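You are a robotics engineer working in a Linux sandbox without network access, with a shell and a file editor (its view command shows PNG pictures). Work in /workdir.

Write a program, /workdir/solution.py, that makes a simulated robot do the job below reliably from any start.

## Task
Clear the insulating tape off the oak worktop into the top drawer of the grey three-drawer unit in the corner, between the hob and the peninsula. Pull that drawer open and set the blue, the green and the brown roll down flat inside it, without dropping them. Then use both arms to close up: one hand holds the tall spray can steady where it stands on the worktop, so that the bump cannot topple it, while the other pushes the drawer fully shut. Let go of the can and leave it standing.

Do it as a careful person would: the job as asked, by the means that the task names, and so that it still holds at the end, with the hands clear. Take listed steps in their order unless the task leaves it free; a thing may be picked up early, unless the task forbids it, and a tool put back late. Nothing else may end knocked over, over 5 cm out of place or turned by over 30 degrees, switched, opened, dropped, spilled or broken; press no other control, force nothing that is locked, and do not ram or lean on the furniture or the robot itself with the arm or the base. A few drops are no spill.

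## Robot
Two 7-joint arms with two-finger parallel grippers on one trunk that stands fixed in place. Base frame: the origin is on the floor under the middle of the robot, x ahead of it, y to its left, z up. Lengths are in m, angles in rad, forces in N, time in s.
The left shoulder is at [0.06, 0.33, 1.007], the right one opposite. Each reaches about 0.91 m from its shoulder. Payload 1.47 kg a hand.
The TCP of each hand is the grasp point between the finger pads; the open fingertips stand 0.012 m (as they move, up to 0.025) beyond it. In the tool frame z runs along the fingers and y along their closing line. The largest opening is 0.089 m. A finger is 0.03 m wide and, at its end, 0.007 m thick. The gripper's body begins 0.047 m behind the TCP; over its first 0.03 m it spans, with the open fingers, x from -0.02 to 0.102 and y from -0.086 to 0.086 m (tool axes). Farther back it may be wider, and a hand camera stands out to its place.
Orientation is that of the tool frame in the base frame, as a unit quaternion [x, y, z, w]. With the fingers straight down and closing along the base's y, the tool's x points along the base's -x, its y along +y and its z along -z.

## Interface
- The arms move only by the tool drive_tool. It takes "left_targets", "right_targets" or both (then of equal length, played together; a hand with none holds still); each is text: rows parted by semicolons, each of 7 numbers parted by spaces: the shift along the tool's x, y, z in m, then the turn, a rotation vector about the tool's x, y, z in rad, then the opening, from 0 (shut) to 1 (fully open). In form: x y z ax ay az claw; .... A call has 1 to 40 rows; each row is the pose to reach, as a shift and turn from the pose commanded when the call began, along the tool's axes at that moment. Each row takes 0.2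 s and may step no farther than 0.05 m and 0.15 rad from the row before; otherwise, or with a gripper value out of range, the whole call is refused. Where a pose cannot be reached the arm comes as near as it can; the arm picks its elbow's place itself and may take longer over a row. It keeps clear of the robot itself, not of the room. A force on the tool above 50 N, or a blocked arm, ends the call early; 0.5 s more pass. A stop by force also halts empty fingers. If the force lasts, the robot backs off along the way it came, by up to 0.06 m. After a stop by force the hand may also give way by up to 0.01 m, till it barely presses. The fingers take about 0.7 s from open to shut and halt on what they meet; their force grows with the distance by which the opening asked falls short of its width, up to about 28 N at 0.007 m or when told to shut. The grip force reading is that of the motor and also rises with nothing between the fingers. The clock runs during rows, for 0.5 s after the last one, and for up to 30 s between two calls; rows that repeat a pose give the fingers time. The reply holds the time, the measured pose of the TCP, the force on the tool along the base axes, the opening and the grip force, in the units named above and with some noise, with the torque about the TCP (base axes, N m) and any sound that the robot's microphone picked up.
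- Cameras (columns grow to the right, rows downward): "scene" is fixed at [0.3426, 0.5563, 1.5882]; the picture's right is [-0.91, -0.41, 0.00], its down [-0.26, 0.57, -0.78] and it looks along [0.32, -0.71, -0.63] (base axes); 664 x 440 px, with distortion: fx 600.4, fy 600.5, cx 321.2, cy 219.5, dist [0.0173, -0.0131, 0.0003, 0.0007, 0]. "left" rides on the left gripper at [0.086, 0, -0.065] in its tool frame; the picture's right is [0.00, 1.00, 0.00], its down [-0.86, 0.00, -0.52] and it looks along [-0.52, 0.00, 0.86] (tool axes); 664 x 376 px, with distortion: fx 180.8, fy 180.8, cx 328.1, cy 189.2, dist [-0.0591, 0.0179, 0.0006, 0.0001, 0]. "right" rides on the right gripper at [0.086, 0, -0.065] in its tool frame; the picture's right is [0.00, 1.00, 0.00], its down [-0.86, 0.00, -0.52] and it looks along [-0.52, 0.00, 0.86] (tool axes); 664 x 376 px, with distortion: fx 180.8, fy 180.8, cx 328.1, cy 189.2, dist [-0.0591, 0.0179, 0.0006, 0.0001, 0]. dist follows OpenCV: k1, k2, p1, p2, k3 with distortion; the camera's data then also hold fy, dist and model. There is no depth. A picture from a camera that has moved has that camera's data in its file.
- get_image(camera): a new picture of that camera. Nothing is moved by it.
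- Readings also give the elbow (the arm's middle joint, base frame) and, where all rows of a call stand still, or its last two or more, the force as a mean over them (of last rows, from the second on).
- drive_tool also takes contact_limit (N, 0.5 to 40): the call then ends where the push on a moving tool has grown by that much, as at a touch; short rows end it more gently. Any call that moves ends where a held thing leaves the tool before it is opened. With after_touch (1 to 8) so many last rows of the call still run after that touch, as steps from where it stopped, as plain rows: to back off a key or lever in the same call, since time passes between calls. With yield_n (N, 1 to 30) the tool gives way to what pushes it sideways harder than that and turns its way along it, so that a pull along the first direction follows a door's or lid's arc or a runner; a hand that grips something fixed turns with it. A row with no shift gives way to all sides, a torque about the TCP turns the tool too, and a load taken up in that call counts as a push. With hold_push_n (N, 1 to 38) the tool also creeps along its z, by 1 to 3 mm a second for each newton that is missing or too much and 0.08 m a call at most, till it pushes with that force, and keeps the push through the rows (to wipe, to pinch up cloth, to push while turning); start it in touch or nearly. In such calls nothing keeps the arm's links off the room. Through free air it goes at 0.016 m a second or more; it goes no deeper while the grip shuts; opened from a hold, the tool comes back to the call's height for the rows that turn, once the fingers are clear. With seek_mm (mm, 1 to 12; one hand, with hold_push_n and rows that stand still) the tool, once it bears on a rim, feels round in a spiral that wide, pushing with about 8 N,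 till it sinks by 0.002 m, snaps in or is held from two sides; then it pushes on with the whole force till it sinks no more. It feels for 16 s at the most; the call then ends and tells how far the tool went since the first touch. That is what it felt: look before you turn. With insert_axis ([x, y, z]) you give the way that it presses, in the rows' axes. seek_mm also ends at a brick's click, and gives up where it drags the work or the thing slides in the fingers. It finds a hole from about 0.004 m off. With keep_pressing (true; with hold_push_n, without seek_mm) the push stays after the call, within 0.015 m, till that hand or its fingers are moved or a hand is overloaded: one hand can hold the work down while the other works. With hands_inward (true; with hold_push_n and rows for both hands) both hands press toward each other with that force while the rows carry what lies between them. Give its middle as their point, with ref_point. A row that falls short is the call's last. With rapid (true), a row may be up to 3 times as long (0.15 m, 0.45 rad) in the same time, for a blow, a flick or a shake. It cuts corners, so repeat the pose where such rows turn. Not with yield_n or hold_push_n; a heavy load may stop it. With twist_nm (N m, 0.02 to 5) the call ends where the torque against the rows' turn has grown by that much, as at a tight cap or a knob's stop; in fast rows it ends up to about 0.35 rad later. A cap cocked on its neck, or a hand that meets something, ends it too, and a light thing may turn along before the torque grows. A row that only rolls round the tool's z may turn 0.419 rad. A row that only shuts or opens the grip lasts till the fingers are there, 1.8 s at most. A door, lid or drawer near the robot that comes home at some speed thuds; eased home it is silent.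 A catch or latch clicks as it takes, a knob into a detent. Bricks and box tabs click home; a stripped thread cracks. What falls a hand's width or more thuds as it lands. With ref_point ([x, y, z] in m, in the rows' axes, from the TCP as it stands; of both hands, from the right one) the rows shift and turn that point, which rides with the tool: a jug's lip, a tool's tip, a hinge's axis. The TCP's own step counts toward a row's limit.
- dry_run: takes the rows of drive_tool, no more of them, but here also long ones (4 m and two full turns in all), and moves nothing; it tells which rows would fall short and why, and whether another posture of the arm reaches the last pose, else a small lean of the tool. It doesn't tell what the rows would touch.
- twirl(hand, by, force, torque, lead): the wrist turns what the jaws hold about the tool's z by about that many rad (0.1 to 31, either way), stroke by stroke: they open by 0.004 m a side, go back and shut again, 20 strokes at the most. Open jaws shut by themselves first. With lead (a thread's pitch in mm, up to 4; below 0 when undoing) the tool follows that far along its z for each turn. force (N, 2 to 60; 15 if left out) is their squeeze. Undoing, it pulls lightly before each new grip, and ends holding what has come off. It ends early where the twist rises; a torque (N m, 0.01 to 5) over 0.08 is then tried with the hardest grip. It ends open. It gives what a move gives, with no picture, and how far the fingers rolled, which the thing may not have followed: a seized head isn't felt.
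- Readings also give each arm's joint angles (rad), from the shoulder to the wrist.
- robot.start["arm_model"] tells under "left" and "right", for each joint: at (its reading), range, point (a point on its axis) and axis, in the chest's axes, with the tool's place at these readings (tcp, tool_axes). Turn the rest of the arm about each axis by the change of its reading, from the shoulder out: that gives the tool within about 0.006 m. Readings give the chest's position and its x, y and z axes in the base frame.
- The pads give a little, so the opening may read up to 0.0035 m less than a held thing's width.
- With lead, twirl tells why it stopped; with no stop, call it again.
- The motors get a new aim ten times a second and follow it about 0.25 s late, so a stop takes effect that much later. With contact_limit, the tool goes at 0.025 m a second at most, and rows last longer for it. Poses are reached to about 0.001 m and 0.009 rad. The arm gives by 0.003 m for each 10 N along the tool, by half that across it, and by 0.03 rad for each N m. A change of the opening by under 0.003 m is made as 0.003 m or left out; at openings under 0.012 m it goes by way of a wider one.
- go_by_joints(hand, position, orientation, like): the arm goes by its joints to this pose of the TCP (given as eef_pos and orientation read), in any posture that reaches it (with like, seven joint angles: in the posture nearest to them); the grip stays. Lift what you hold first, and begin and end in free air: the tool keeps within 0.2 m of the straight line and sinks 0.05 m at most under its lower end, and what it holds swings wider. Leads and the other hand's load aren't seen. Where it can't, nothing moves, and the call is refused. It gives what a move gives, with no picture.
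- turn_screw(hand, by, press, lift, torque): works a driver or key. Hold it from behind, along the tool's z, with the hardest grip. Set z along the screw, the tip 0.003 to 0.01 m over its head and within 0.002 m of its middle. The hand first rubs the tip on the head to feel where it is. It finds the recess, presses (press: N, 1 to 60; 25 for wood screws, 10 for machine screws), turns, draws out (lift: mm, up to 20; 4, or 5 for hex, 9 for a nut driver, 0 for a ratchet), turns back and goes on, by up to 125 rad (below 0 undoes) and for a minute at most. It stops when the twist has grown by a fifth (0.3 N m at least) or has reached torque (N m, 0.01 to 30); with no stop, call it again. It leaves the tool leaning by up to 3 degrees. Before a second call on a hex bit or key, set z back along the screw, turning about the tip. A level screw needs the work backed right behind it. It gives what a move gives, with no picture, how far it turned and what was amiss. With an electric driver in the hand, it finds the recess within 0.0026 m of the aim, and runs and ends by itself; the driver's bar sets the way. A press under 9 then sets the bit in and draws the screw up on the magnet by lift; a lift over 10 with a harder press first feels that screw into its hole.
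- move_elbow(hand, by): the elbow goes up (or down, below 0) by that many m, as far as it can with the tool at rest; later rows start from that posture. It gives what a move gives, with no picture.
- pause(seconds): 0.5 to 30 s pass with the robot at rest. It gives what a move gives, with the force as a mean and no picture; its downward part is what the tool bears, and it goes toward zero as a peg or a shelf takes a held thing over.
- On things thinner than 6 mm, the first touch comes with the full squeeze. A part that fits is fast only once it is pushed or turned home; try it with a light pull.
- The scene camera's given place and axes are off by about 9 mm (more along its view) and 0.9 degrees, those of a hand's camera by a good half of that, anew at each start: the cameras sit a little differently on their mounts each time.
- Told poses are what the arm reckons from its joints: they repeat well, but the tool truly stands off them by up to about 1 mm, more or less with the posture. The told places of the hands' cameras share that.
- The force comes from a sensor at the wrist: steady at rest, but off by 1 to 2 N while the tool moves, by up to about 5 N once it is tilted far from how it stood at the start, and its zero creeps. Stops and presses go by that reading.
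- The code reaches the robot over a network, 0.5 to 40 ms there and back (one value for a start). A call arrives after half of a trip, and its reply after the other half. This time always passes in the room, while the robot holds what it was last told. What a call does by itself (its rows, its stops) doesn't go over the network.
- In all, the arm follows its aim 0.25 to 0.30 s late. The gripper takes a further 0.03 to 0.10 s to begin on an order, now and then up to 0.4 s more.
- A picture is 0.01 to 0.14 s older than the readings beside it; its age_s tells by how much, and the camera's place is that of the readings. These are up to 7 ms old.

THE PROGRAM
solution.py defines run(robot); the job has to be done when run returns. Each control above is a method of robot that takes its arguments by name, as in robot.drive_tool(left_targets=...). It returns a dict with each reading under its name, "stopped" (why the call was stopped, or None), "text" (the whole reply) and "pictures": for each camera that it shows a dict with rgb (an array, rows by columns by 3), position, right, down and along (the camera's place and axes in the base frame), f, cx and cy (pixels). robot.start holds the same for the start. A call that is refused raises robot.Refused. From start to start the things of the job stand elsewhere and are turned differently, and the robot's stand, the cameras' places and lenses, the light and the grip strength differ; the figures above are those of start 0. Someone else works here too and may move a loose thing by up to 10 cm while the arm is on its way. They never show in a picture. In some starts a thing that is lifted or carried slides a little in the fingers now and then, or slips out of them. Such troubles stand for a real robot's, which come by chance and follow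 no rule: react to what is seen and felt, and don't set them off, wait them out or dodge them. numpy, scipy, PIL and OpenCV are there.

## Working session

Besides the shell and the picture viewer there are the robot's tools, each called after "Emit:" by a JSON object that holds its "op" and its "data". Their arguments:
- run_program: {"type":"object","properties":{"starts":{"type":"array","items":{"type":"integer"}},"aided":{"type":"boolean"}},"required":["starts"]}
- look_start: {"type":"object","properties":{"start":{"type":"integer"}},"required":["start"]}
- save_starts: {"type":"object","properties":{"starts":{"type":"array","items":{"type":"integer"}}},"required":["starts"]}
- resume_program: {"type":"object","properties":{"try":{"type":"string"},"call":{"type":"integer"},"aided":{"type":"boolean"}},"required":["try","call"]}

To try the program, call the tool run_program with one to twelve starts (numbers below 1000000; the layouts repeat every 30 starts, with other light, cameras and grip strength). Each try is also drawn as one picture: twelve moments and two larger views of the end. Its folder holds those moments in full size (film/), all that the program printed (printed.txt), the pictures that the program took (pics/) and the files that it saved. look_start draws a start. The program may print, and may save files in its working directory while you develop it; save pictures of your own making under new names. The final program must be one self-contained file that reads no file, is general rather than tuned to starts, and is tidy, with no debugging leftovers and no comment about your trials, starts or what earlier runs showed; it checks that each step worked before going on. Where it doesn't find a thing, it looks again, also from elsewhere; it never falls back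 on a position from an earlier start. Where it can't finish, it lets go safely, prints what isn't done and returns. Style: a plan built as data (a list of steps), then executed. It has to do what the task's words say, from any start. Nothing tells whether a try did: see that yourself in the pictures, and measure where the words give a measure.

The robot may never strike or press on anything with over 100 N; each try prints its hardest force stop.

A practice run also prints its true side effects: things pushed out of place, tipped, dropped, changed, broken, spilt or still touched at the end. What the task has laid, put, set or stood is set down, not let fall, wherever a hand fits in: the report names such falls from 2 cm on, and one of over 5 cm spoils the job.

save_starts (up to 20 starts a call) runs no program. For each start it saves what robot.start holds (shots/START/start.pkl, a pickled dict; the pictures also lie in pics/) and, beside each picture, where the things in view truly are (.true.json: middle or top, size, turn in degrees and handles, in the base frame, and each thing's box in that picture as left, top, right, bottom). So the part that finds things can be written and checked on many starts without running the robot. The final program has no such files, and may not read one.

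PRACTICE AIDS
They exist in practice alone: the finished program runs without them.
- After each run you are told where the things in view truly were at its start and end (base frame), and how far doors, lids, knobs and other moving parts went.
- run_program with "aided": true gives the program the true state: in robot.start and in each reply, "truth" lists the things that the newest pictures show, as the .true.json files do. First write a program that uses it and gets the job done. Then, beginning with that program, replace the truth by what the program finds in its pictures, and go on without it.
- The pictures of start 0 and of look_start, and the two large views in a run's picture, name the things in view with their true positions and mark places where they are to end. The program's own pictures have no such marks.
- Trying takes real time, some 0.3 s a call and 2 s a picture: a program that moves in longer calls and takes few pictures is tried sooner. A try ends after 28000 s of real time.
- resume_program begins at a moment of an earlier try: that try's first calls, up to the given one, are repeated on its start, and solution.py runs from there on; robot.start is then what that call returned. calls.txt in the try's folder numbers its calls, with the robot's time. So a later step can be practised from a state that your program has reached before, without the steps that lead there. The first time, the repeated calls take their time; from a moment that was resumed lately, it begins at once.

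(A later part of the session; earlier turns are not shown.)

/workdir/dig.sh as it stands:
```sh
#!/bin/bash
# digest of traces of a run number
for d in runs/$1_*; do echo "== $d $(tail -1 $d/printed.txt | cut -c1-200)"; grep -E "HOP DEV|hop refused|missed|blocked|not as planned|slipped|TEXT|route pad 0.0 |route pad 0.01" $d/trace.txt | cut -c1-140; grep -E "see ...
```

Emit:
{"op": "run_program", "data": {"starts": [64,65,66,67,68,69,70,71,72,73,74,75], "aided": true}}

```text
start 64: the program ran to its end; ended at 244 s after 184 calls; force stops 0; side effects: none; picture: runs/014_start64/film.png
truly, at the start (base frame, m): upper corner drawer middle [0.758, 0.39, 0.756], slid to 0.0 (shut 0.0, open 0.42); blue insulating tape middle [0.632, 0.535, 0.919], turned -17.0 degrees; green insulating tape middle [0.737, 0.476, 0.919], turned -87.0 degrees; brown insulating tape middle [0.816, 0.403, 0.919], turned 99.0 degrees; spray can middle [0.573, 0.644, 0.999], turned -156.0 degrees; lid middle [0.573, 0.644, 1.083], turned -156.0 degrees
truly, at the end (base frame, m): upper corner drawer middle [0.758, 0.39, 0.756], slid to 0.0 (shut 0.0, open 0.42); spray can middle [0.573, 0.644, 0.999], turned -156.0 degrees; lid middle [0.573, 0.644, 1.083], turned -156.0 degrees
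truly, parts that move: upper corner drawer slides from 0 (shut) to 420 (open) mm: 0 at the start, 0 to 298.9 on the way, 0 at the end; hob zone four key slides from 0 (shut) to 2 (open) mm: -0 at the start, -0 to -0 on the way, -0 at the end; medium corner drawer slides from 0 (shut) to 420 (open) mm: 0 at the start, 0 to 0 on the way, 0 at the end; narrow peninsula cupboard door turns from 0 (shut) to 88 (open) degrees: 0 at the start, 0 to 0 on the way, 0 at the end
Done.

start 65: the program ran to its end; ended at 293 s after 199 calls; force stops 0; side effects: none; picture: runs/014_start65/film.png
truly, at the start (base frame, m): upper corner drawer middle [0.811, -0.16, 0.756], slid to 0.0 (shut 0.0, open 0.42); blue insulating tape middle [0.836, 0.066, 0.919], turned -133.0 degrees; green insulating tape middle [0.861, -0.043, 0.92], turned 152.0 degrees; brown insulating tape middle [0.833, -0.21, 0.919], turned 180.0 degrees; spray can middle [0.652, -0.049, 0.999], turned 26.0 degrees; lid middle [0.652, -0.049, 1.083], turned 26.0 degrees
truly, at the end (base frame, m): upper corner drawer middle [0.811, -0.16, 0.756], slid to 0.0 (shut 0.0, open 0.42); spray can middle [0.652, -0.05, 0.999], turned 25.0 degrees
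truly, parts that move: upper corner drawer slides from 0 (shut) to 420 (open) mm: 0 at the start, 0 to 295.3 on the way, 0 at the end; medium corner drawer slides from 0 (shut) to 420 (open) mm: 0 at the start, 0 to 0 on the way, 0 at the end; narrow peninsula cupboard door turns from 0 (shut) to 88 (open) degrees: 0 at the start, 0 to 0 on the way, 0 at the end; hob zone four key slides from 0 (shut) to 2 (open) mm: -0 at the start, -0 to -0 on the way, -0 at the end; hob zone three key slides from 0 (shut) to 2 (open) mm: -0 at the start, -0 to -0 on the way, -0 at the end; hob zone two key slides from 0 (shut) to 2 (open) mm: -0 at the start, -0 to -0 on the way, -0 at the end; hob zone one key slides from 0 (shut) to 2 (open) mm: -0 at the start, -0 to -0 on the way, -0 at the end
Done.

start 66: the program ran to its end; ended at 256 s after 189 calls; force stops 0; side effects: none; picture: runs/014_start66/film.png
truly, at the start (base frame, m): upper corner drawer middle [0.687, 0.39, 0.756], slid to 0.0 (shut 0.0, open 0.42); blue insulating tape middle [0.566, 0.581, 0.919], turned -49.0 degrees; green insulating tape middle [0.626, 0.505, 0.919], turned -51.0 degrees; brown insulating tape middle [0.73, 0.397, 0.919], turned -127.0 degrees; spray can middle [0.552, 0.698, 0.999], turned -148.0 degrees; lid middle [0.552, 0.698, 1.083], turned -148.0 degrees
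truly, at the end (base frame, m): upper corner drawer middle [0.687, 0.39, 0.756], slid to 0.0 (shut 0.0, open 0.42); spray can middle [0.552, 0.698, 0.999], turned -148.0 degrees; lid middle [0.552, 0.698, 1.083], turned -148.0 degrees
truly, parts that move: upper corner drawer slides from 0 (shut) to 420 (open) mm: 0 at the start, 0 to 261.1 on the way, 0 at the end; medium corner drawer slides from 0 (shut) to 420 (open) mm: 0 at the start, 0 to 0 on the way, 0 at the end; narrow peninsula cupboard door turns from 0 (shut) to 88 (open) degrees: 0 at the start, 0 to 0 on the way, 0 at the end; hob zone four key slides from 0 (shut) to 2 (open) mm: -0 at the start, -0 to -0 on the way, -0 at the end; hob zone three key slides from 0 (shut) to 2 (open) mm: -0 at the start, -0 to -0 on the way, -0 at the end
Done.

start 67: the program ran to its end; ended at 256 s after 185 calls; force stops 0; side effects: none; picture: runs/014_start67/film.png
truly, at the start (base frame, m): upper corner drawer middle [0.722, 0.425, 0.756], slid to 0.0 (shut 0.0, open 0.42); blue insulating tape middle [0.612, 0.619, 0.919], turned -18.0 degrees; green insulating tape middle [0.66, 0.523, 0.919], turned 52.0 degrees; brown insulating tape middle [0.75, 0.425, 0.919], turned -73.0 degrees; spray can middle [0.432, 0.658, 0.999], turned 146.0 degrees; lid middle [0.432, 0.658, 1.083], turned 146.0 degrees
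truly, at the end (base frame, m): upper corner drawer middle [0.722, 0.425, 0.756], slid to 0.0 (shut 0.0, open 0.42); spray can middle [0.432, 0.659, 0.999], turned 146.0 degrees; lid middle [0.432, 0.659, 1.083], turned 146.0 degrees
truly, parts that move: upper corner drawer slides from 0 (shut) to 420 (open) mm: 0 at the start, 0 to 298.8 on the way, 0 at the end; medium corner drawer slides from 0 (shut) to 420 (open) mm: 0 at the start, 0 to 0 on the way, 0 at the end; narrow peninsula cupboard door turns from 0 (shut) to 88 (open) degrees: 0 at the start, 0 to 0 on the way, 0 at the end; hob zone four key slides from 0 (shut) to 2 (open) mm: -0 at the start, -0 to -0 on the way, -0 at the end; hob zone three key slides from 0 (shut) to 2 (open) mm: -0 at the start, -0 to -0 on the way, -0 at the end; hob zone two key slides from 0 (shut) to 2 (open) mm: -0 at the start, -0 to -0 on the way, -0 at the end
Done.

start 68: the program ran to its end; ended at 254 s after 186 calls; force stops 0; side effects: none; picture: runs/014_start68/film.png
truly, at the start (base frame, m): upper corner drawer middle [0.687, 0.461, 0.756], slid to 0.0 (shut 0.0, open 0.42); blue insulating tape middle [0.543, 0.641, 0.919], turned -112.0 degrees; green insulating tape middle [0.61, 0.572, 0.919], turned -117.0 degrees; brown insulating tape middle [0.742, 0.432, 0.919], turned -174.0 degrees; spray can middle [0.614, 0.698, 0.999], turned -136.0 degrees; lid middle [0.614, 0.698, 1.083], turned -136.0 degrees
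truly, at the end (base frame, m): upper corner drawer middle [0.687, 0.461, 0.756], slid to 0.0 (shut 0.0, open 0.42); spray can middle [0.614, 0.698, 0.999], turned -136.0 degrees; lid middle [0.614, 0.698, 1.083], turned -136.0 degrees
truly, parts that move: upper corner drawer slides from 0 (shut) to 420 (open) mm: 0 at the start, 0 to 264.5 on the way, 0 at the end; narrow peninsula cupboard door turns from 0 (shut) to 88 (open) degrees: 0 at the start, 0 to 0 on the way, 0 at the end; medium corner drawer slides from 0 (shut) to 420 (open) mm: 0 at the start, 0 to 0 on the way, 0 at the end
Done.

start 69: the program ran to its end; ended at 267 s after 200 calls; force stops 0; side effects: none; picture: runs/014_start69/film.png
truly, at the start (base frame, m): upper corner drawer middle [0.793, 0.425, 0.756], slid to 0.0 (shut 0.0, open 0.42); blue insulating tape middle [0.651, 0.591, 0.919], turned 43.0 degrees; green insulating tape middle [0.745, 0.526, 0.919], turned -70.0 degrees; brown insulating tape middle [0.851, 0.405, 0.919], turned 84.0 degrees; spray can middle [0.486, 0.619, 0.999], turned 91.0 degrees; lid middle [0.486, 0.619, 1.083], turned 91.0 degrees; hob zone four key middle [0.265, 0.795, 0.915], slid to -0.0 (shut 0.0, open 0.002)
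truly, at the end (base frame, m): upper corner drawer middle [0.793, 0.425, 0.756], slid to 0.0 (shut 0.0, open 0.42); spray can middle [0.487, 0.619, 0.999], turned 91.0 degrees; lid middle [0.487, 0.619, 1.083], turned 91.0 degrees
truly, parts that move: upper corner drawer slides from 0 (shut) to 420 (open) mm: 0 at the start, 0 to 299.1 on the way, 0 at the end; hob zone four key slides from 0 (shut) to 2 (open) mm: -0 at the start, -0 to -0 on the way, -0 at the end; medium corner drawer slides from 0 (shut) to 420 (open) mm: 0 at the start, 0 to 0 on the way, 0 at the end; hob zone three key slides from 0 (shut) to 2 (open) mm: -0 at the start, -0 to -0 on the way, -0 at the end; narrow peninsula cupboard door turns from 0 (shut) to 88 (open) degrees: 0 at the start, 0 to 0 on the way, 0 at the end; hob zone two key slides from 0 (shut) to 2 (open) mm: -0 at the start, -0 to -0 on the way, -0 at the end; hob zone one key slides from 0 (shut) to 2 (open) mm: -0 at the start, -0 to -0 on the way, -0 at the end
Done.

start 70: the program ran to its end; ended at 251 s after 187 calls; force stops 0; side effects: none; picture: runs/014_start70/film.png
truly, at the start (base frame, m): upper corner drawer middle [0.811, -0.21, 0.756], slid to 0.0 (shut 0.0, open 0.42); blue insulating tape middle [0.868, 0.0, 0.919], turned 180.0 degrees; green insulating tape middle [0.869, -0.099, 0.92], turned -155.0 degrees; brown insulating tape middle [0.849, -0.231, 0.919], turned -35.0 degrees; spray can middle [0.933, 0.174, 0.999], turned 59.0 degrees
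truly, at the end (base frame, m): upper corner drawer middle [0.811, -0.21, 0.756], slid to 0.0 (shut 0.0, open 0.42); spray can middle [0.933, 0.173, 0.999], turned 58.0 degrees
truly, parts that move: upper corner drawer slides from 0 (shut) to 420 (open) mm: 0 at the start, 0 to 293.7 on the way, 0 at the end; medium corner drawer slides from 0 (shut) to 420 (open) mm: 0 at the start, 0 to 0 on the way, 0 at the end; narrow peninsula cupboard door turns from 0 (shut) to 88 (open) degrees: 0 at the start, 0 to 0 on the way, 0 at the end; hob zone four key slides from 0 (shut) to 2 (open) mm: -0 at the start, -0 to -0 on the way, -0 at the end; hob zone three key slides from 0 (shut) to 2 (open) mm: -0 at the start, -0 to -0 on the way, -0 at the end; hob zone two key slides from 0 (shut) to 2 (open) mm: -0 at the start, -0 to -0 on the way, -0 at the end; hob zone one key slides from 0 (shut) to 2 (open) mm: -0 at the start, -0 to -0 on the way, -0 at the end
Done.

start 71: the program ran to its end; ended at 248 s after 188 calls; force stops 0; side effects: none; picture: runs/014_start71/film.png
truly, at the start (base frame, m): upper corner drawer middle [0.811, -0.26, 0.756], slid to 0.0 (shut 0.0, open 0.42); blue insulating tape middle [0.836, -0.035, 0.919], turned -77.0 degrees; green insulating tape middle [0.843, -0.161, 0.92], turned -23.0 degrees; brown insulating tape middle [0.85, -0.31, 0.919], turned 180.0 degrees; spray can middle [0.648, 0.074, 0.999], turned -15.0 degrees; lid middle [0.648, 0.074, 1.083], turned -15.0 degrees
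truly, at the end (base frame, m): upper corner drawer middle [0.811, -0.26, 0.756], slid to 0.0 (shut 0.0, open 0.42); spray can middle [0.647, 0.073, 0.999], turned -15.0 degrees
truly, parts that move: upper corner drawer slides from 0 (shut) to 420 (open) mm: 0 at the start, 0 to 294.7 on the way, 0 at the end; medium corner drawer slides from 0 (shut) to 420 (open) mm: 0 at the start, 0 to 0 on the way, 0 at the end; hob zone four key slides from 0 (shut) to 2 (open) mm: -0 at the start, -0 to -0 on the way, -0 at the end; narrow peninsula cupboard door turns from 0 (shut) to 88 (open) degrees: 0 at the start, 0 to 0 on the way, 0 at the end; hob zone three key slides from 0 (shut) to 2 (open) mm: -0 at the start, -0 to -0 on the way, -0 at the end; hob zone two key slides from 0 (shut) to 2 (open) mm: -0 at the start, -0 to -0 on the way, -0 at the end; hob zone one key slides from 0 (shut) to 2 (open) mm: -0 at the start, -0 to -0 on the way, -0 at the end
Done.

start 72: the program ran to its end; ended at 248 s after 185 calls; force stops 0; side effects: none; picture: runs/014_start72/film.png
truly, at the start (base frame, m): upper corner drawer middle [0.758, 0.39, 0.756], slid to 0.0 (shut 0.0, open 0.42); blue insulating tape middle [0.626, 0.555, 0.919], turned -135.0 degrees; green insulating tape middle [0.72, 0.504, 0.919], turned 59.0 degrees; brown insulating tape middle [0.795, 0.399, 0.919], turned -84.0 degrees; spray can middle [0.635, 0.673, 0.999], turned 155.0 degrees; lid middle [0.635, 0.673, 1.083], turned 155.0 degrees; hob zone four key middle [0.23, 0.76, 0.915], slid to -0.0 (shut 0.0, open 0.002); hob zone three key middle [0.194, 0.796, 0.915], slid to -0.0 (shut 0.0, open 0.002); hob zone two key middle [0.159, 0.831, 0.915], slid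 to -0.0 (shut 0.0, open 0.002)
truly, at the end (base frame, m): upper corner drawer middle [0.758, 0.39, 0.756], slid to -0.0 (shut 0.0, open 0.42); spray can middle [0.635, 0.673, 0.999], turned 155.0 degrees; lid middle [0.635, 0.673, 1.083], turned 155.0 degrees; hob zone four key middle [0.23, 0.76, 0.915], slid to -0.0 (shut 0.0, open 0.002)
truly, parts that move: upper corner drawer slides from 0 (shut) to 420 (open) mm: 0 at the start, 0 to 299.4 on the way, -0 at the end; hob zone four key slides from 0 (shut) to 2 (open) mm: -0 at the start, -0 to -0 on the way, -0 at the end; hob zone three key slides from 0 (shut) to 2 (open) mm: -0 at the start, -0 to -0 on the way, -0 at the end; hob zone two key slides from 0 (shut) to 2 (open) mm: -0 at the start, -0 to -0 on the way, -0 at the end; medium corner drawer slides from 0 (shut) to 420 (open) mm: 0 at the start, 0 to 0 on the way, 0 at the end; narrow peninsula cupboard door turns from 0 (shut) to 88 (open) degrees: 0 at the start, 0 to 0 on the way, 0 at the end
Done.

start 73: the program ran to its end; ended at 254 s after 192 calls; force stops 0; side effects: none; picture: runs/014_start73/film.png
truly, at the start (base frame, m): upper corner drawer middle [0.722, 0.496, 0.756], slid to 0.0 (shut 0.0, open 0.42); blue insulating tape middle [0.602, 0.659, 0.919], turned -170.0 degrees; green insulating tape middle [0.662, 0.576, 0.919], turned 167.0 degrees; brown insulating tape middle [0.757, 0.483, 0.919], turned 8.0 degrees; spray can middle [0.496, 0.771, 0.999], turned -155.0 degrees; lid middle [0.496, 0.771, 1.083], turned -155.0 degrees
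truly, at the end (base frame, m): upper corner drawer middle [0.722, 0.496, 0.756], slid to 0.0 (shut 0.0, open 0.42); spray can middle [0.495, 0.772, 0.999], turned -155.0 degrees; lid middle [0.495, 0.772, 1.083], turned -155.0 degrees
truly, parts that move: upper corner drawer slides from 0 (shut) to 420 (open) mm: 0 at the start, 0 to 299.7 on the way, 0 at the end; medium corner drawer slides from 0 (shut) to 420 (open) mm: 0 at the start, 0 to 0 on the way, 0 at the end; narrow peninsula cupboard door turns from 0 (shut) to 88 (open) degrees: 0 at the start, 0 to 0 on the way, 0 at the end; hob zone four key slides from 0 (shut) to 2 (open) mm: -0 at the start, -0 to -0 on the way, -0 at the end; hob zone three key slides from 0 (shut) to 2 (open) mm: -0 at the start, -0 to -0 on the way, -0 at the end; hob zone two key slides from 0 (shut) to 2 (open) mm: -0 at the start, -0 to -0 on the way, -0 at the end; hob zone one key slides from 0 (shut) to 2 (open) mm: -0 at the start, -0 to -0 on the way, -0 at the end
Done.

start 74: the program ran to its end; ended at 248 s after 191 calls; force stops 0; side effects: none; picture: runs/014_start74/film.png
truly, at the start (base frame, m): upper corner drawer middle [0.761, -0.26, 0.756], slid to 0.0 (shut 0.0, open 0.42); blue insulating tape middle [0.806, -0.058, 0.919], turned -133.0 degrees; green insulating tape middle [0.809, -0.178, 0.92], turned -30.0 degrees; brown insulating tape middle [0.782, -0.31, 0.919], turned 180.0 degrees; spray can middle [0.681, 0.054, 0.999], turned 25.0 degrees; lid middle [0.681, 0.054, 1.083], turned 25.0 degrees
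truly, at the end (base frame, m): upper corner drawer middle [0.761, -0.26, 0.756], slid to 0.0 (shut 0.0, open 0.42); spray can middle [0.681, 0.054, 0.999], turned 26.0 degrees
truly, parts that move: upper corner drawer slides from 0 (shut) to 420 (open) mm: 0 at the start, 0 to 294.2 on the way, 0 at the end; medium corner drawer slides from 0 (shut) to 420 (open) mm: 0 at the start, 0 to 0 on the way, 0 at the end; narrow peninsula cupboard door turns from 0 (shut) to 88 (open) degrees: 0 at the start, 0 to 0 on the way, 0 at the end; hob zone four key slides from 0 (shut) to 2 (open) mm: -0 at the start, -0 to -0 on the way, -0 at the end; hob zone three key slides from 0 (shut) to 2 (open) mm: -0 at the start, -0 to -0 on the way, -0 at the end; hob zone two key slides from 0 (shut) to 2 (open) mm: -0 at the start, -0 to -0 on the way, -0 at the end; hob zone one key slides from 0 (shut) to 2 (open) mm: -0 at the start, -0 to -0 on the way, -0 at the end
Done.

start 75: the program ran to its end; ended at 272 s after 197 calls; force stops 0; side effects: none; picture: runs/014_start75/film.png
truly, at the start (base frame, m): upper corner drawer middle [0.758, 0.461, 0.756], slid to 0.0 (shut 0.0, open 0.42); blue insulating tape middle [0.648, 0.649, 0.919], turned -135.0 degrees; green insulating tape middle [0.725, 0.576, 0.92], turned -46.0 degrees; brown insulating tape middle [0.81, 0.452, 0.919], turned 144.0 degrees; spray can middle [0.539, 0.716, 0.999], turned -127.0 degrees; lid middle [0.539, 0.716, 1.083], turned -127.0 degrees
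truly, at the end (base frame, m): upper corner drawer middle [0.758, 0.461, 0.756], slid to 0.0 (shut 0.0, open 0.42); spray can middle [0.539, 0.716, 0.999], turned -128.0 degrees; lid middle [0.539, 0.716, 1.083], turned -128.0 degrees; hob zone four key middle [0.23, 0.831, 0.915], slid to -0.0 (shut 0.0, open 0.002)
truly, parts that move: upper corner drawer slides from 0 (shut) to 420 (open) mm: 0 at the start, 0 to 299.3 on the way, 0 at the end; medium corner drawer slides from 0 (shut) to 420 (open) mm: 0 at the start, 0 to 0 on the way, 0 at the end; narrow peninsula cupboard door turns from 0 (shut) to 88 (open) degrees: 0 at the start, 0 to 0 on the way, 0 at the end; hob zone four key slides from 0 (shut) to 2 (open) mm: -0 at the start, -0 to -0 on the way, -0 at the end; hob zone three key slides from 0 (shut) to 2 (open) mm: -0 at the start, -0 to -0 on the way, -0 at the end; hob zone two key slides from 0 (shut) to 2 (open) mm: -0 at the start, -0 to -0 on the way, -0 at the end
Done.
```

```bash
cd /workdir && ./dig.sh 014
```

```text
== runs/014_start64 Done.
== runs/014_start65 Done.
[   31] route pad 0.01 ends [0.03 0.03] nodes 3
== runs/014_start66 Done.
[   26] HOP DEVIATED
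== runs/014_start67 Done.
== runs/014_start68 Done.
== runs/014_start69 Done.
[  163] missed blue
== runs/014_start70 Done.
== runs/014_start71 Done.
[   23] HOP DEVIATED
== runs/014_start72 Done.
== runs/014_start73 Done.
[  156] not as planned blue [-0.06102793  0.00082686  0.        ] True
== runs/014_start74 Done.
[   17] hop refused it found no way there; nothing moved
[   22] HOP DEVIATED
[   42] route pad 0.01 ends [0.03 0.03] nodes 3
== runs/014_start75 Done.
[   18] hop refused it found no way there; nothing moved
[   19] hop refused it found no way there; nothing moved
[   19] hop refused it found no way there; nothing moved
[  132] HOP DEVIATED
```

Emit:
{"op": "run_program", "data": {"starts": [76,77,78,79,80,81,82], "aided": true}}

```text
start 76: the program ran to its end; ended at 271 s after 203 calls; force stops 0; side effects: none; picture: runs/015_start76/film.png
truly, at the start (base frame, m): upper corner drawer middle [0.758, 0.39, 0.756], slid to 0.0 (shut 0.0, open 0.42); blue insulating tape middle [0.636, 0.576, 0.919], turned -26.0 degrees; green insulating tape middle [0.695, 0.501, 0.92], turned 166.0 degrees; brown insulating tape middle [0.799, 0.396, 0.919], turned 7.0 degrees; spray can middle [0.471, 0.461, 0.999], turned 124.0 degrees; lid middle [0.471, 0.461, 1.083], turned 124.0 degrees; hob zone four key middle [0.23, 0.76, 0.915], slid to -0.0 (shut 0.0, open 0.002); hob zone three key middle [0.194, 0.796, 0.915], slid to -0.0 (shut 0.0, open 0.002)
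truly, at the end (base frame, m): upper corner drawer middle [0.758, 0.39, 0.756], slid to 0.0 (shut 0.0, open 0.42); spray can middle [0.471, 0.461, 0.999], turned 124.0 degrees; lid middle [0.471, 0.461, 1.083], turned 124.0 degrees; hob zone four key middle [0.23, 0.76, 0.915], slid to -0.0 (shut 0.0, open 0.002); hob zone three key middle [0.194, 0.796, 0.915], slid to -0.0 (shut 0.0, open 0.002)
truly, parts that move: upper corner drawer slides from 0 (shut) to 420 (open) mm: 0 at the start, 0 to 298 on the way, 0 at the end; hob zone four key slides from 0 (shut) to 2 (open) mm: -0 at the start, -0 to -0 on the way, -0 at the end; hob zone three key slides from 0 (shut) to 2 (open) mm: -0 at the start, -0 to -0 on the way, -0 at the end; medium corner drawer slides from 0 (shut) to 420 (open) mm: 0 at the start, 0 to 0 on the way, 0 at the end; narrow peninsula cupboard door turns from 0 (shut) to 88 (open) degrees: 0 at the start, 0 to 0 on the way, 0 at the end; hob zone two key slides from 0 (shut) to 2 (open) mm: -0 at the start, -0 to -0 on the way, -0 at the end; hob zone one key slides from 0 (shut) to 2 (open) mm: -0 at the start, -0 to -0 on the way, -0 at the end
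Done.

start 77: the program ran to its end; ended at 276 s after 206 calls; force stops 0; side effects: none; picture: runs/015_start77/film.png
truly, at the start (base frame, m): upper corner drawer middle [0.811, -0.26, 0.756], slid to 0.0 (shut 0.0, open 0.42); blue insulating tape middle [0.86, -0.08, 0.919], turned 132.0 degrees; green insulating tape middle [0.869, -0.18, 0.92], turned 180.0 degrees; brown insulating tape middle [0.857, -0.298, 0.919], turned 23.0 degrees; spray can middle [0.676, -0.005, 0.999], turned 7.0 degrees; lid middle [0.676, -0.005, 1.083], turned 7.0 degrees
truly, at the end (base frame, m): upper corner drawer middle [0.811, -0.26, 0.756], slid to 0.0 (shut 0.0, open 0.42); spray can middle [0.676, -0.005, 0.999], turned 8.0 degrees
truly, parts that move: upper corner drawer slides from 0 (shut) to 420 (open) mm: 0 at the start, 0 to 294 on the way, 0 at the end; medium corner drawer slides from 0 (shut) to 420 (open) mm: 0 at the start, 0 to 0 on the way, 0 at the end; hob zone four key slides from 0 (shut) to 2 (open) mm: -0 at the start, -0 to -0 on the way, -0 at the end; narrow peninsula cupboard door turns from 0 (shut) to 88 (open) degrees: 0 at the start, 0 to 0 on the way, 0 at the end; hob zone three key slides from 0 (shut) to 2 (open) mm: -0 at the start, -0 to -0 on the way, -0 at the end; hob zone two key slides from 0 (shut) to 2 (open) mm: -0 at the start, -0 to -0 on the way, -0 at the end; hob zone one key slides from 0 (shut) to 2 (open) mm: -0 at the start, -0 to -0 on the way, -0 at the end
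Done.

start 78: the program ran to its end; ended at 259 s after 203 calls; force stops 0; side effects: none; picture: runs/015_start78/film.png
truly, at the start (base frame, m): upper corner drawer middle [0.761, -0.26, 0.756], slid to 0.0 (shut 0.0, open 0.42); blue insulating tape middle [0.773, -0.036, 0.919], turned -31.0 degrees; green insulating tape middle [0.784, -0.15, 0.919], turned -57.0 degrees; brown insulating tape middle [0.786, -0.3, 0.919], turned 97.0 degrees; spray can middle [0.621, -0.033, 0.999], turned -113.0 degrees; lid middle [0.621, -0.033, 1.083], turned -113.0 degrees
truly, at the end (base frame, m): upper corner drawer middle [0.761, -0.26, 0.756], slid to -0.0 (shut 0.0, open 0.42); spray can middle [0.62, -0.033, 0.999], turned -113.0 degrees
truly, parts that move: upper corner drawer slides from 0 (shut) to 420 (open) mm: 0 at the start, 0 to 295.1 on the way, -0 at the end; medium corner drawer slides from 0 (shut) to 420 (open) mm: 0 at the start, 0 to 0 on the way, 0 at the end; hob zone four key slides from 0 (shut) to 2 (open) mm: -0 at the start, -0 to -0 on the way, -0 at the end; narrow peninsula cupboard door turns from 0 (shut) to 88 (open) degrees: 0 at the start, 0 to 0 on the way, 0 at the end; hob zone three key slides from 0 (shut) to 2 (open) mm: -0 at the start, -0 to -0 on the way, -0 at the end; hob zone two key slides from 0 (shut) to 2 (open) mm: -0 at the start, -0 to -0 on the way, -0 at the end; hob zone one key slides from 0 (shut) to 2 (open) mm: -0 at the start, -0 to -0 on the way, -0 at the end
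Done.

start 79: the program ran to its end; ended at 269 s after 203 calls; force stops 0; side effects: none; picture: runs/015_start79/film.png
truly, at the start (base frame, m): upper corner drawer middle [0.762, -0.26, 0.756], slid to 0.0 (shut 0.0, open 0.42); blue insulating tape middle [0.818, -0.044, 0.919], turned 50.0 degrees; green insulating tape middle [0.801, -0.149, 0.919], turned 76.0 degrees; brown insulating tape middle [0.814, -0.3, 0.919], turned 130.0 degrees; spray can middle [0.709, 0.09, 0.999], turned 15.0 degrees; lid middle [0.709, 0.09, 1.083], turned 15.0 degrees
truly, at the end (base frame, m): upper corner drawer middle [0.762, -0.26, 0.756], slid to 0.0 (shut 0.0, open 0.42); spray can middle [0.708, 0.09, 0.999], turned 14.0 degrees
truly, parts that move: upper corner drawer slides from 0 (shut) to 420 (open) mm: 0 at the start, 0 to 294.6 on the way, 0 at the end; medium corner drawer slides from 0 (shut) to 420 (open) mm: 0 at the start, 0 to 0 on the way, 0 at the end; narrow peninsula cupboard door turns from 0 (shut) to 88 (open) degrees: 0 at the start, 0 to 0 on the way, 0 at the end; hob zone four key slides from 0 (shut) to 2 (open) mm: -0 at the start, -0 to -0 on the way, -0 at the end; hob zone three key slides from 0 (shut) to 2 (open) mm: -0 at the start, -0 to -0 on the way, -0 at the end; hob zone two key slides from 0 (shut) to 2 (open) mm: -0 at the start, -0 to -0 on the way, -0 at the end; hob zone one key slides from 0 (shut) to 2 (open) mm: -0 at the start, -0 to -0 on the way, -0 at the end
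Done.

start 80: the program ran to its end; ended at 251 s after 194 calls; force stops 0; side effects: none; picture: runs/015_start80/film.png
truly, at the start (base frame, m): upper corner drawer middle [0.811, -0.16, 0.756], slid to 0.0 (shut 0.0, open 0.42); blue insulating tape middle [0.848, 0.058, 0.919], turned 50.0 degrees; green insulating tape middle [0.831, -0.098, 0.919], turned 5.0 degrees; brown insulating tape middle [0.837, -0.214, 0.919], turned 71.0 degrees; spray can middle [0.656, 0.228, 0.999], turned -98.0 degrees; lid middle [0.656, 0.228, 1.083], turned -98.0 degrees
truly, at the end (base frame, m): upper corner drawer middle [0.811, -0.16, 0.756], slid to 0.0 (shut 0.0, open 0.42); spray can middle [0.656, 0.228, 0.999], turned -97.0 degrees
truly, parts that move: upper corner drawer slides from 0 (shut) to 420 (open) mm: 0 at the start, 0 to 293.8 on the way, 0 at the end; medium corner drawer slides from 0 (shut) to 420 (open) mm: 0 at the start, 0 to 0 on the way, 0 at the end; narrow peninsula cupboard door turns from 0 (shut) to 88 (open) degrees: 0 at the start, 0 to 0 on the way, 0 at the end; hob zone four key slides from 0 (shut) to 2 (open) mm: -0 at the start, -0 to -0 on the way, -0 at the end; hob zone three key slides from 0 (shut) to 2 (open) mm: -0 at the start, -0 to -0 on the way, -0 at the end; hob zone two key slides from 0 (shut) to 2 (open) mm: -0 at the start, -0 to -0 on the way, -0 at the end; hob zone one key slides from 0 (shut) to 2 (open) mm: -0 at the start, -0 to -0 on the way, -0 at the end
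Done.

start 81: the program ran to its end; ended at 261 s after 188 calls; force stops 1, the hardest at 52 N; side effects: none; picture: runs/015_start81/film.png
truly, at the start (base frame, m): upper corner drawer middle [0.762, -0.26, 0.756], slid to 0.0 (shut 0.0, open 0.42); blue insulating tape middle [0.813, -0.045, 0.919], turned 85.0 degrees; green insulating tape middle [0.784, -0.143, 0.919], turned 163.0 degrees; brown insulating tape middle [0.809, -0.328, 0.919], turned -178.0 degrees; spray can middle [0.779, 0.102, 0.999], turned -169.0 degrees; lid middle [0.779, 0.102, 1.083], turned -169.0 degrees
truly, at the end (base frame, m): upper corner drawer middle [0.762, -0.26, 0.756], slid to 0.0 (shut 0.0, open 0.42); spray can middle [0.779, 0.102, 0.999], turned -169.0 degrees
truly, parts that move: upper corner drawer slides from 0 (shut) to 420 (open) mm: 0 at the start, 0 to 294.4 on the way, 0 at the end; medium corner drawer slides from 0 (shut) to 420 (open) mm: 0 at the start, 0 to 0 on the way, 0 at the end; narrow peninsula cupboard door turns from 0 (shut) to 88 (open) degrees: 0 at the start, 0 to 0 on the way, 0 at the end; hob zone four key slides from 0 (shut) to 2 (open) mm: -0 at the start, -0 to -0 on the way, -0 at the end; hob zone three key slides from 0 (shut) to 2 (open) mm: -0 at the start, -0 to -0 on the way, -0 at the end; hob zone two key slides from 0 (shut) to 2 (open) mm: -0 at the start, -0 to -0 on the way, -0 at the end; hob zone one key slides from 0 (shut) to 2 (open) mm: -0 at the start, -0 to -0 on the way, -0 at the end
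Done.

start 82: the program ran to its end; ended at 333 s after 225 calls; force stops 0; side effects: none; picture: runs/015_start82/film.png
truly, at the start (base frame, m): upper corner drawer middle [0.811, -0.21, 0.756], slid to 0.0 (shut 0.0, open 0.42); blue insulating tape middle [0.868, -0.027, 0.919], turned 110.0 degrees; green insulating tape middle [0.85, -0.117, 0.92], turned 180.0 degrees; brown insulating tape middle [0.858, -0.229, 0.919], turned -114.0 degrees; spray can middle [0.645, -0.101, 0.999], turned -141.0 degrees; lid middle [0.645, -0.101, 1.083], turned -141.0 degrees
truly, at the end (base frame, m): upper corner drawer middle [0.811, -0.21, 0.756], slid to 0.0 (shut 0.0, open 0.42); spray can middle [0.644, -0.101, 0.999], turned -142.0 degrees
truly, parts that move: upper corner drawer slides from 0 (shut) to 420 (open) mm: 0 at the start, 0 to 293.8 on the way, 0 at the end; hob zone four key slides from 0 (shut) to 2 (open) mm: -0 at the start, -0 to -0 on the way, -0 at the end; hob zone three key slides from 0 (shut) to 2 (open) mm: -0 at the start, -0 to -0 on the way, -0 at the end; hob zone two key slides from 0 (shut) to 2 (open) mm: -0 at the start, -0 to -0 on the way, -0 at the end; medium corner drawer slides from 0 (shut) to 420 (open) mm: 0 at the start, 0 to 0 on the way, 0 at the end; hob zone one key slides from 0 (shut) to 2 (open) mm: -0 at the start, -0 to -0 on the way, -0 at the end; narrow peninsula cupboard door turns from 0 (shut) to 88 (open) degrees: 0 at the start, 0 to 0 on the way, 0 at the end
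Done.
```

```bash
cd /workdir && ./dig.sh 015; grep -n -i -B8 -A8 "force" runs/015_start81/trace.txt | grep -v "kf \|edge \|fingers \|sight " | cut -c1-330 | head -60
```

```text
== runs/015_start76 Done.
[  404] missed brown
== runs/015_start77 Done.
[  197] missed blue
== runs/015_start78 Done.
[   36] route pad 0.01 ends [0.03 0.03] nodes 3
[  317] missed green
== runs/015_start79 Done.
[   35] route pad 0.01 ends [0.03 0.03] nodes 3
[  307] missed green
== runs/015_start80 Done.
[   21] HOP DEVIATED
== runs/015_start81 Done.
[   36] route pad 0.01 ends [0.03 0.03] nodes 3
[  594] TEXT time: 224.4
== runs/015_start82 Done.
95-[   58] r t26.5 loc[-0.073, 0.001, 0.778] e[-0.1, 0.6, -0.5] F[-0.1, -0.1, 0.1] w0.0888 q[0.48, 0.14, -0.26, 2.63, -2.8, 0.47, -0.12]  
98-[   59]       knob [ 0.7 -2.3] q 0.98 s 1.00
100-[   59]    eyes#3 see_knob ('right',) -> True seen ['blue', 'brown', 'can', 'green'] out 0.000 can[0.231, 0.359] blue[0.263, 0.212] green[0.235, 0.115] brown[0.258, -0.069]
101-[   63] r t28.7 loc[-0.029, 0.001, 0.78] e[-0.4, 0.5, 0.6] F[0.0, 0.3, 0.3] w0.0888 q[0.5, 0.25, -0.3, 2.47, -2.85, 0.4, -0.08]  
102-[   65] r t29.6 loc[-0.029, 0.001, 0.78] e[-0.3, 0.3, 0.3] F[0.1, 0.3, 0.2] w0.0647 q[0.5, 0.25, -0.3, 2.47, -2.85, 0.4, -0.08]  
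103:[   70] r t31.7 loc[0.001, -0.0, 0.779] e[-20.5, -0.2, -0.2] F[-1.1, -0.7, 0.3] w0.0647 q[0.46, 0.32, -0.28, 2.36, -2.88, 0.36, -0.05] stopped in row 3 (right hand): the force on the tool changed by as much as was asked; the commanded pose now lies on the row's line, as far along as t 
104-[   70] panel deeper -0.0030526250941832166
106-[   70]    eyes#4 feel_counter (np.float64(-0.0030526250941832166),) -> None seen ['blue', 'brown', 'can', 'green'] out 0.000 can[0.232, 0.359] blue[0.265, 0.213] green[0.237, 0.116] brown[0.261, -0.068]
107-[   72] r t32.5 loc[-0.003, 0.0, 0.779] e[0.0, 0.4, 0.0] F[-0.2, -0.2, 0.7] w0.0647 q[0.47, 0.3, -0.28, 2.39, -2.87, 0.37, -0.06]  
108-[   78] r t34.5 loc[-0.003, -0.001, 0.78] e F[-1.0, -4.3, 0.8] w0.0335 q[0.47, 0.3, -0.29, 2.39, -2.86, 0.37, -0.06]  
109-[   90] r t37.4 loc[-0.136, -0.003, 0.78] e F[3.9, -3.5, 0.2] w0.0335 q[0.53, -0.03, -0.26, 2.86, -2.72, 0.55, -0.19]  
110-[   94] r t39.0 loc[-0.136, -0.003, 0.78] e[0.0, 0.0, 0.0] F[0.2, 0.4, 0.1] w0.0653 q[0.52, -0.03, -0.26, 2.86, -2.72, 0.55, -0.19]  
111-[   97] r t40.3 loc[-0.165, -0.001, 0.822] e[-2.7, 2.1, -0.7] F[-0.1, 0.2, 0.1] w0.0653 q[0.44, -0.34, -0.23, 2.97, -2.54, 0.4, -0.47]  
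--
262-[  217]    eyes#13 see_held ('right', 'blue') -> False seen ['blue', 'brown', 'can', 'green'] out 0.298 can[0.231, 0.36] green[0.236, 0.116] brown[0.26, -0.068]
263-[  228] r t89.1 loc[-0.023, 0.114, 0.974] e[-0.5, 0.7, -1.2] F[0.3, -0.1, -0.6] w0.0612 q[0.18, -0.18, 0.18, 2.4, 0.37, 0.46, -0.56]  
264-[  231] r t90.1 loc[-0.052, 0.11, 0.974] e[0.0, 0.3, -0.8] F[0.2, 0.0, -0.1] w0.0612 q[0.2, -0.28, 0.18, 2.49, 0.39, 0.47, -0.57]  
267-[  232]       held blue 1.1 -5.6 q 0.94 s 0.83 across 0.5
268-[  232]    eyes#14 see_held ('right', 'blue') -> False seen ['blue', 'brown', 'can', 'green'] out 0.298 can[0.231, 0.36] green[0.236, 0.116] brown[0.26, -0.068]
269-[  255] r t98.4 loc[-0.071, 0.069, 0.787] e[0.0, 0.4, -0.0] F[0.0, 0.5, -0.4] w0.0612 q[0.38, 0.18, 0.06, 2.48, 1.79, 0.09, -1.97]  
270:[  263] r t100.6 loc[-0.071, 0.069, 0.757] e[0.0, 0.0, 11.9] F[0.2, -0.2, 0.7] w0.0612 q[0.43, 0.28, -0.01, 2.42, 2.06, 0.12, -2.25] stopped in row 2 (right hand): the force on the tool changed by as much as was asked; the commanded pose now lies on the row's line, as far along as t 
271-[  263] touched [ 1.80080566e-05  3.38691254e-05 -1.03018969e-04]
272-[  265] r t101.5 loc[-0.071, 0.069, 0.757] e[0.0, 0.0, 0.0] F[0.1, -0.1, 0.1] w0.0709 q[0.43, 0.28, -0.01, 2.42, 2.06, 0.12, -2.25]  
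273-[  265]    eyes#15 expect blue -> None seen ['blue', 'brown', 'can', 'green'] out 0.298 can[0.231, 0.36] green[0.236, 0.116] brown[0.26, -0.068] blue[-0.069, 0.07]
274-[  267] r t102.9 loc[-0.071, 0.068, 0.788] e[-0.4, -0.4, 0.3] F[-0.3, -0.2, -0.2] w0.0709 q[0.38, 0.18, 0.06, 2.49, 1.79, 0.09, -1.96]  
275-[  274] r t106.9 loc[-0.051, 0.111, 0.973] e[0.3, 1.2, -1.4] F[-0.1, 0.0, -0.3] w0.0709 q[0.22, -0.28, 0.16, 2.49, 0.38, 0.46, -0.56]  
--
366-[  345] r t131.7 loc[-0.064, -0.083, 0.974] e[-0.1, -0.4, 0.2] F[-0.4, 0.5, -0.6] w0.0616 q[-0.1, -0.33, 0.19, 2.43, -0.35, 0.83, 1.17]  
371-[  346]       held green 3.0 -6.8 q 0.94 s 0.84 across 0.4
372-[  346]    eyes#22 see_held ('right', 'green') -> False seen ['blue', 'brown', 'can', 'green'] out 0.298 can[0.232, 0.36] brown[0.261, -0.067] blue[-0.068, 0.072]
373-[  369] r t139.8 loc[-0.076, -0.088, 0.786] e[0.0, 0.2, -0.1] F[-0.1, 0.7, -0.5] w0.0616 q[-0.22, 0.1, 0.2, 2.58, -1.03, 0.36, 1.8]  
374:[  376] r t142.0 loc[-0.076, -0.089, 0.757] e[0.0, -0.2, 12.3] F[-0.6, 0.3, 1.1] w0.0616 q[-0.2, 0.21, 0.16, 2.54, -1.23, 0.34, 1.98] stopped in row 2 (right hand): the force on the tool changed by as much as was asked; the commanded pose now lies on the row's line, as far along as t 
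375-[  376] touched [ 3.95808579e-05 -2.13249554e-04  2.99500833e-04]
376-[  379] r t142.9 loc[-0.076, -0.089, 0.757] e[0.0, 0.0, -0.1] F[-0.4, 0.2, 0.2] w0.0709 q[-0.2, 0.21, 0.16, 2.54, -1.23, 0.34, 1.98]  
377-[  379]    eyes#23 expect green -> None seen ['blue', 'brown', 'can', 'green'] out 0.298 can[0.232, 0.36] brown[0.261, -0.067] blue[-0.068, 0.072] green[-0.074, -0.09]
378-[  381] r t144.1 loc[-0.076, -0.088, 0.786] e[-0.1, -0.0, -0.3] F[-0.1, -0.2, 0.4] w0.0709 q[-0.22, 0.1, 0.2, 2.58, -1.03, 0.36, 1.8]  
379-[  386] r t147.1 loc[-0.063, -0.082, 0.975] e[0.8, 0.5, 0.6] F[0.0, 0.3, -0.2] w0.0709 q[-0.09, -0.32, 0.19, 2.43, -0.35, 0.83, 1.17]  
--
466-[  454] r t173.1 loc[-0.143, -0.157, 0.973] e[-0.1, -0.9, -1.3] F[-0.1, 0.3, -0.3] w0.062 q[0.1, -0.22, -0.16, 2.24, -0.3, 1.37, 2.41]  
471-[  454]       held brown 1.1 -3.7 q 0.86 s 0.84 across 0.4
472-[  454]    eyes#30 see_held ('right', 'brown') -> False seen ['blue', 'brown', 'can', 'green'] out 0.298 can[0.232, 0.361] blue[-0.068, 0.072] green[-0.074, -0.09]
473-[  475] r t181.2 loc[-0.156, -0.14, 0.787] e[-0.1, -0.8, 0.2] F[-0.4, 0.0, 0.1] w0.062 q[0.08, 0.08, -0.15, 2.52, -0.35, 0.81, 2.57]  
474:[  482] r t183.4 loc[-0.155, -0.14, 0.757] e[0.5, -0.3, 11.8] F[-0.8, 0.1, 0.8] w0.062 q[0.08, 0.18, -0.16, 2.52, -0.36, 0.72, 2.6] stopped in row 2 (right hand): the force on the tool changed by as much as was asked; the commanded pose now lies on the row's line, as far along as t 
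475-[  482] touched [ 0.00053806 -0.00029608 -0.00019959]
476-[  485] r t184.3 loc[-0.155, -0.14, 0.757] e[0.0, 0.0, 0.0] F[-0.6, 0.2, 0.2] w0.0709 q[0.08, 0.18, -0.16, 2.52, -0.36, 0.72, 2.6]  
477-[  485]    eyes#31 expect brown -> None seen ['blue', 'brown', 'can', 'green'] out 0.298 can[0.232, 0.361] blue[-0.068, 0.072] green[-0.074, -0.09] brown[-0.156, -0.141]
478-[  487] r t185.7 loc[-0.156, -0.139, 0.787] e[-0.2, 0.5, 0.3] F[-0.3, 0.2, 0.1] w0.0709 q[0.09, 0.08, -0.15, 2.52, -0.35, 0.81, 2.57]  
479-[  493] r t188.7 loc[-0.143, -0.156, 0.975] e[-0.0, 0.7, 0.1] F[0.0, 0.1, 0.5] w0.0709 q[0.08, -0.22, -0.13, 2.24, -0.29, 1.37, 2.41]  
--
624-[  561] l t215.7 loc[0.227, 0.366, 1.038] e[-0.1, -0.2, 0.2] F[1.5, -1.8, -0.7] w0.0657 q[0.04, 0.51, 0.17, 1.66, 2.13, 0.73, -2.42]  
625-[  561] == push the drawer shut
626-[  562] route pad 0.06 ends [0.03  0.004] nodes 2
627-[  568] r t217.8 loc[-0.205, -0.271, 1.316] e[-0.1, 0.3, -0.2] F[0.1, 0.2, 0.1] w0.0 q[0.05, -0.28, -1.04, 1.5, 0.84, 2.03, -1.91]  
628-[  568] hop right like [0.249, -0.36, -0.037, 2.069, -0.171, 1.545, -2.172] bow 0.041 sag 0.000 self 0.128
629-[  578] r t220.4 loc[-0.14, -0.04, 1.078] e[0.3, -0.1, -0.1] F[0.3, -0.1, 0.1] w0.0 q[0.26, -0.36, -0.05, 2.07, -0.18, 1.54, -2.16]  
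630-[  578] hop right like [0.451, -0.438, 0.965, 2.636, -1.184, 1.057, -2.435] bow 0.047 sag 0.000 self 0.102
631-[  585] r t222.3 loc[-0.239, 0.234, 0.991] e[-0.7, -0.0, 0.1] F[0.0, 0.2, 0.3] w0.0 q[0.47, -0.42, 0.95, 2.64, -1.19, 1.07, -2.43]  
632:[  594] r t224.4 loc[-0.29, 0.159, 0.874] e[30.6, 45.7, 72.1] F[1.3, 1.4, -1.5] w0.0004 q[0.35, -0.08, 1.36, 2.84, -1.26, 1.36, -1.87] stopped in row 8 (right hand): the force on the tool passed its limit at 52 N (the readings are from after the stop); the commanded pose is now the me 
633-[  594] TEXT time: 224.4
634-left_eef_pos: [0.7755, 0.1068, 1.0387]
```

```bash
cd /workdir && for s in 74 75; do grep -n -B3 -A6 "hop refused" runs/014_start$s/trace.txt | grep -v "kf \|edge \|fingers \|sight " | cut -c1-230; echo; done; for s in 66 71 75; do grep -B1 -A1 "HOP DEV" runs/014_start$s/trace.txt | cut -c1-200; done
```

```text
40-[   10] == find the rolls and the can
41-[   10] route pad 0.06 ends [0.03 0.03] nodes 2
42-[   10] hop left like [0.042, -0.499, -0.925, 1.753, 0.992, 1.938, -1.369] bow 0.077 sag 0.000 self 0.128
43:[   17] hop refused it found no way there; nothing moved
44-[   17] route pad 0.06 ends [0.03 0.03] nodes 2
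45-[   17] hop left like [0.273, -0.316, -0.326, 1.593, 0.474, 1.924, -1.802] bow 0.022 sag 0.000 self 0.131
46-[   19] l t6.7 loc[-0.164, 0.512, 1.258] e[-0.9, 1.2, 0.8] F[-0.5, -0.2, -0.6] w0.0888 q[0.28, -0.32, -0.33, 1.6, 0.47, 1.92, -1.8]  
47-[   19] hop left like [-0.221, -0.554, -0.764, 1.817, 0.939, 1.997, -1.344] bow 0.023 sag 0.000 self 0.120
48-[   22] HOP DEVIATED
49-[   22] l t8.6 loc[-0.261, 0.728, 1.333] e[-0.3, 0.6, -0.1] F[-0.1, -0.4, -1.1] w0.0888 q[-0.75, -0.37, -0.49, 1.78, 1.11, 2.23, -1.48]  

41-[    8] hop right like [0.756, -0.11, -0.831, 1.405, 0.628, 2.139, -2.043] bow 0.021 sag 0.001 self 0.107
42-[   18] r t6.8 loc[-0.528, -0.243, 1.259] e[-0.2, -0.5, 0.1] F[0.2, 1.0, -0.4] w0.0888 q[0.65, -0.1, -0.75, 1.4, 0.64, 2.15, -2.05]  
43-[   18] hop right like [0.609, -0.187, -1.671, 1.483, 1.249, 2.429, -1.857] bow 0.025 sag 0.000 self 0.056
44:[   18] hop refused it found no way there; nothing moved
45-[   18] route pad 0.06 ends [0.03 0.03] nodes 2
46-[   18] hop right like [0.247, 0.013, -1.429, 1.56, 1.445, 2.536, -1.839] bow 0.028 sag 0.000 self 0.038
47:[   19] hop refused it found no way there; nothing moved
48-[   19] route pad 0.06 ends [0.03 0.03] nodes 2
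49-[   19] hop right like [-0.2, -0.5, -0.815, 1.853, 1.095, 2.102, -1.199] bow 0.029 sag 0.000 self 0.099
50:[   19] hop refused it found no way there; nothing moved
51-[   19] route pad 0.06 ends [0.03 0.03] nodes 2
52-[   19] hop right like [-0.414, -0.352, -0.778, 1.638, 1.072, 2.367, -1.16] bow 0.040 sag 0.000 self 0.070
53-[   23] r t9.3 loc[-0.798, -0.307, 1.354] e[-0.5, 0.5, 0.2] F[-0.5, 2.7, -0.2] w0.0888 q[-0.38, -0.36, -0.79, 1.64, 1.06, 2.35, -1.15]  
54-[   23] route pad 0.06 ends [0.03 0.03] nodes 2
55-[   23] hop left like [-1.061, -0.378, 0.589, 1.751, 0.131, 1.6, 1.397] bow 0.003 sag 0.000 self 0.148
56-[   26] l t11.5 loc[-0.016, 0.214, 1.181] e[0.7, -0.3, 0.4] F[-0.1, 0.1, 0.0] w0.0888 q[-1.02, -0.36, 0.56, 1.74, 0.11, 1.6, 1.41]  

[   22] hop right like [0.736, -0.253, -1.719, 1.424, 1.169, 2.41, -1.838] bow 0.027 sag 0.000 self 0.058
[   26] HOP DEVIATED
[   26] r t9.4 loc[-0.671, -0.36, 1.353] e[-0.5, -0.4, 0.2] F[0.1, 0.4, -0.1] w0.0887 q[-0.22, 0.17, -1.18, 1.39, 1.52, 2.76, -1.94]  
[   12] hop left like [0.007, -0.546, -0.875, 1.803, 0.983, 1.859, -1.346] bow 0.054 sag 0.000 self 0.139
[   23] HOP DEVIATED
[   23] l t7.9 loc[-0.262, 0.742, 1.345] e[0.1, 0.5, -0.0] F[-0.3, -0.1, 0.1] w0.0887 q[-0.47, -0.34, -0.64, 1.78, 1.18, 2.09, -1.46]  
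[  129] hop right like [-0.316, -0.024, -0.861, 1.799, 1.168, 2.451, -2.187] bow 0.028 sag 0.000 self 0.067
[  132] HOP DEVIATED
[  132] r t60.4 loc[-0.748, -0.364, 1.255] e[-0.2, 0.3, -0.1] F[-0.4, 2.9, 0.0] w0.0888 q[-0.64, -0.02, -0.55, 1.8, 1.17, 2.46, -2.19]  
```

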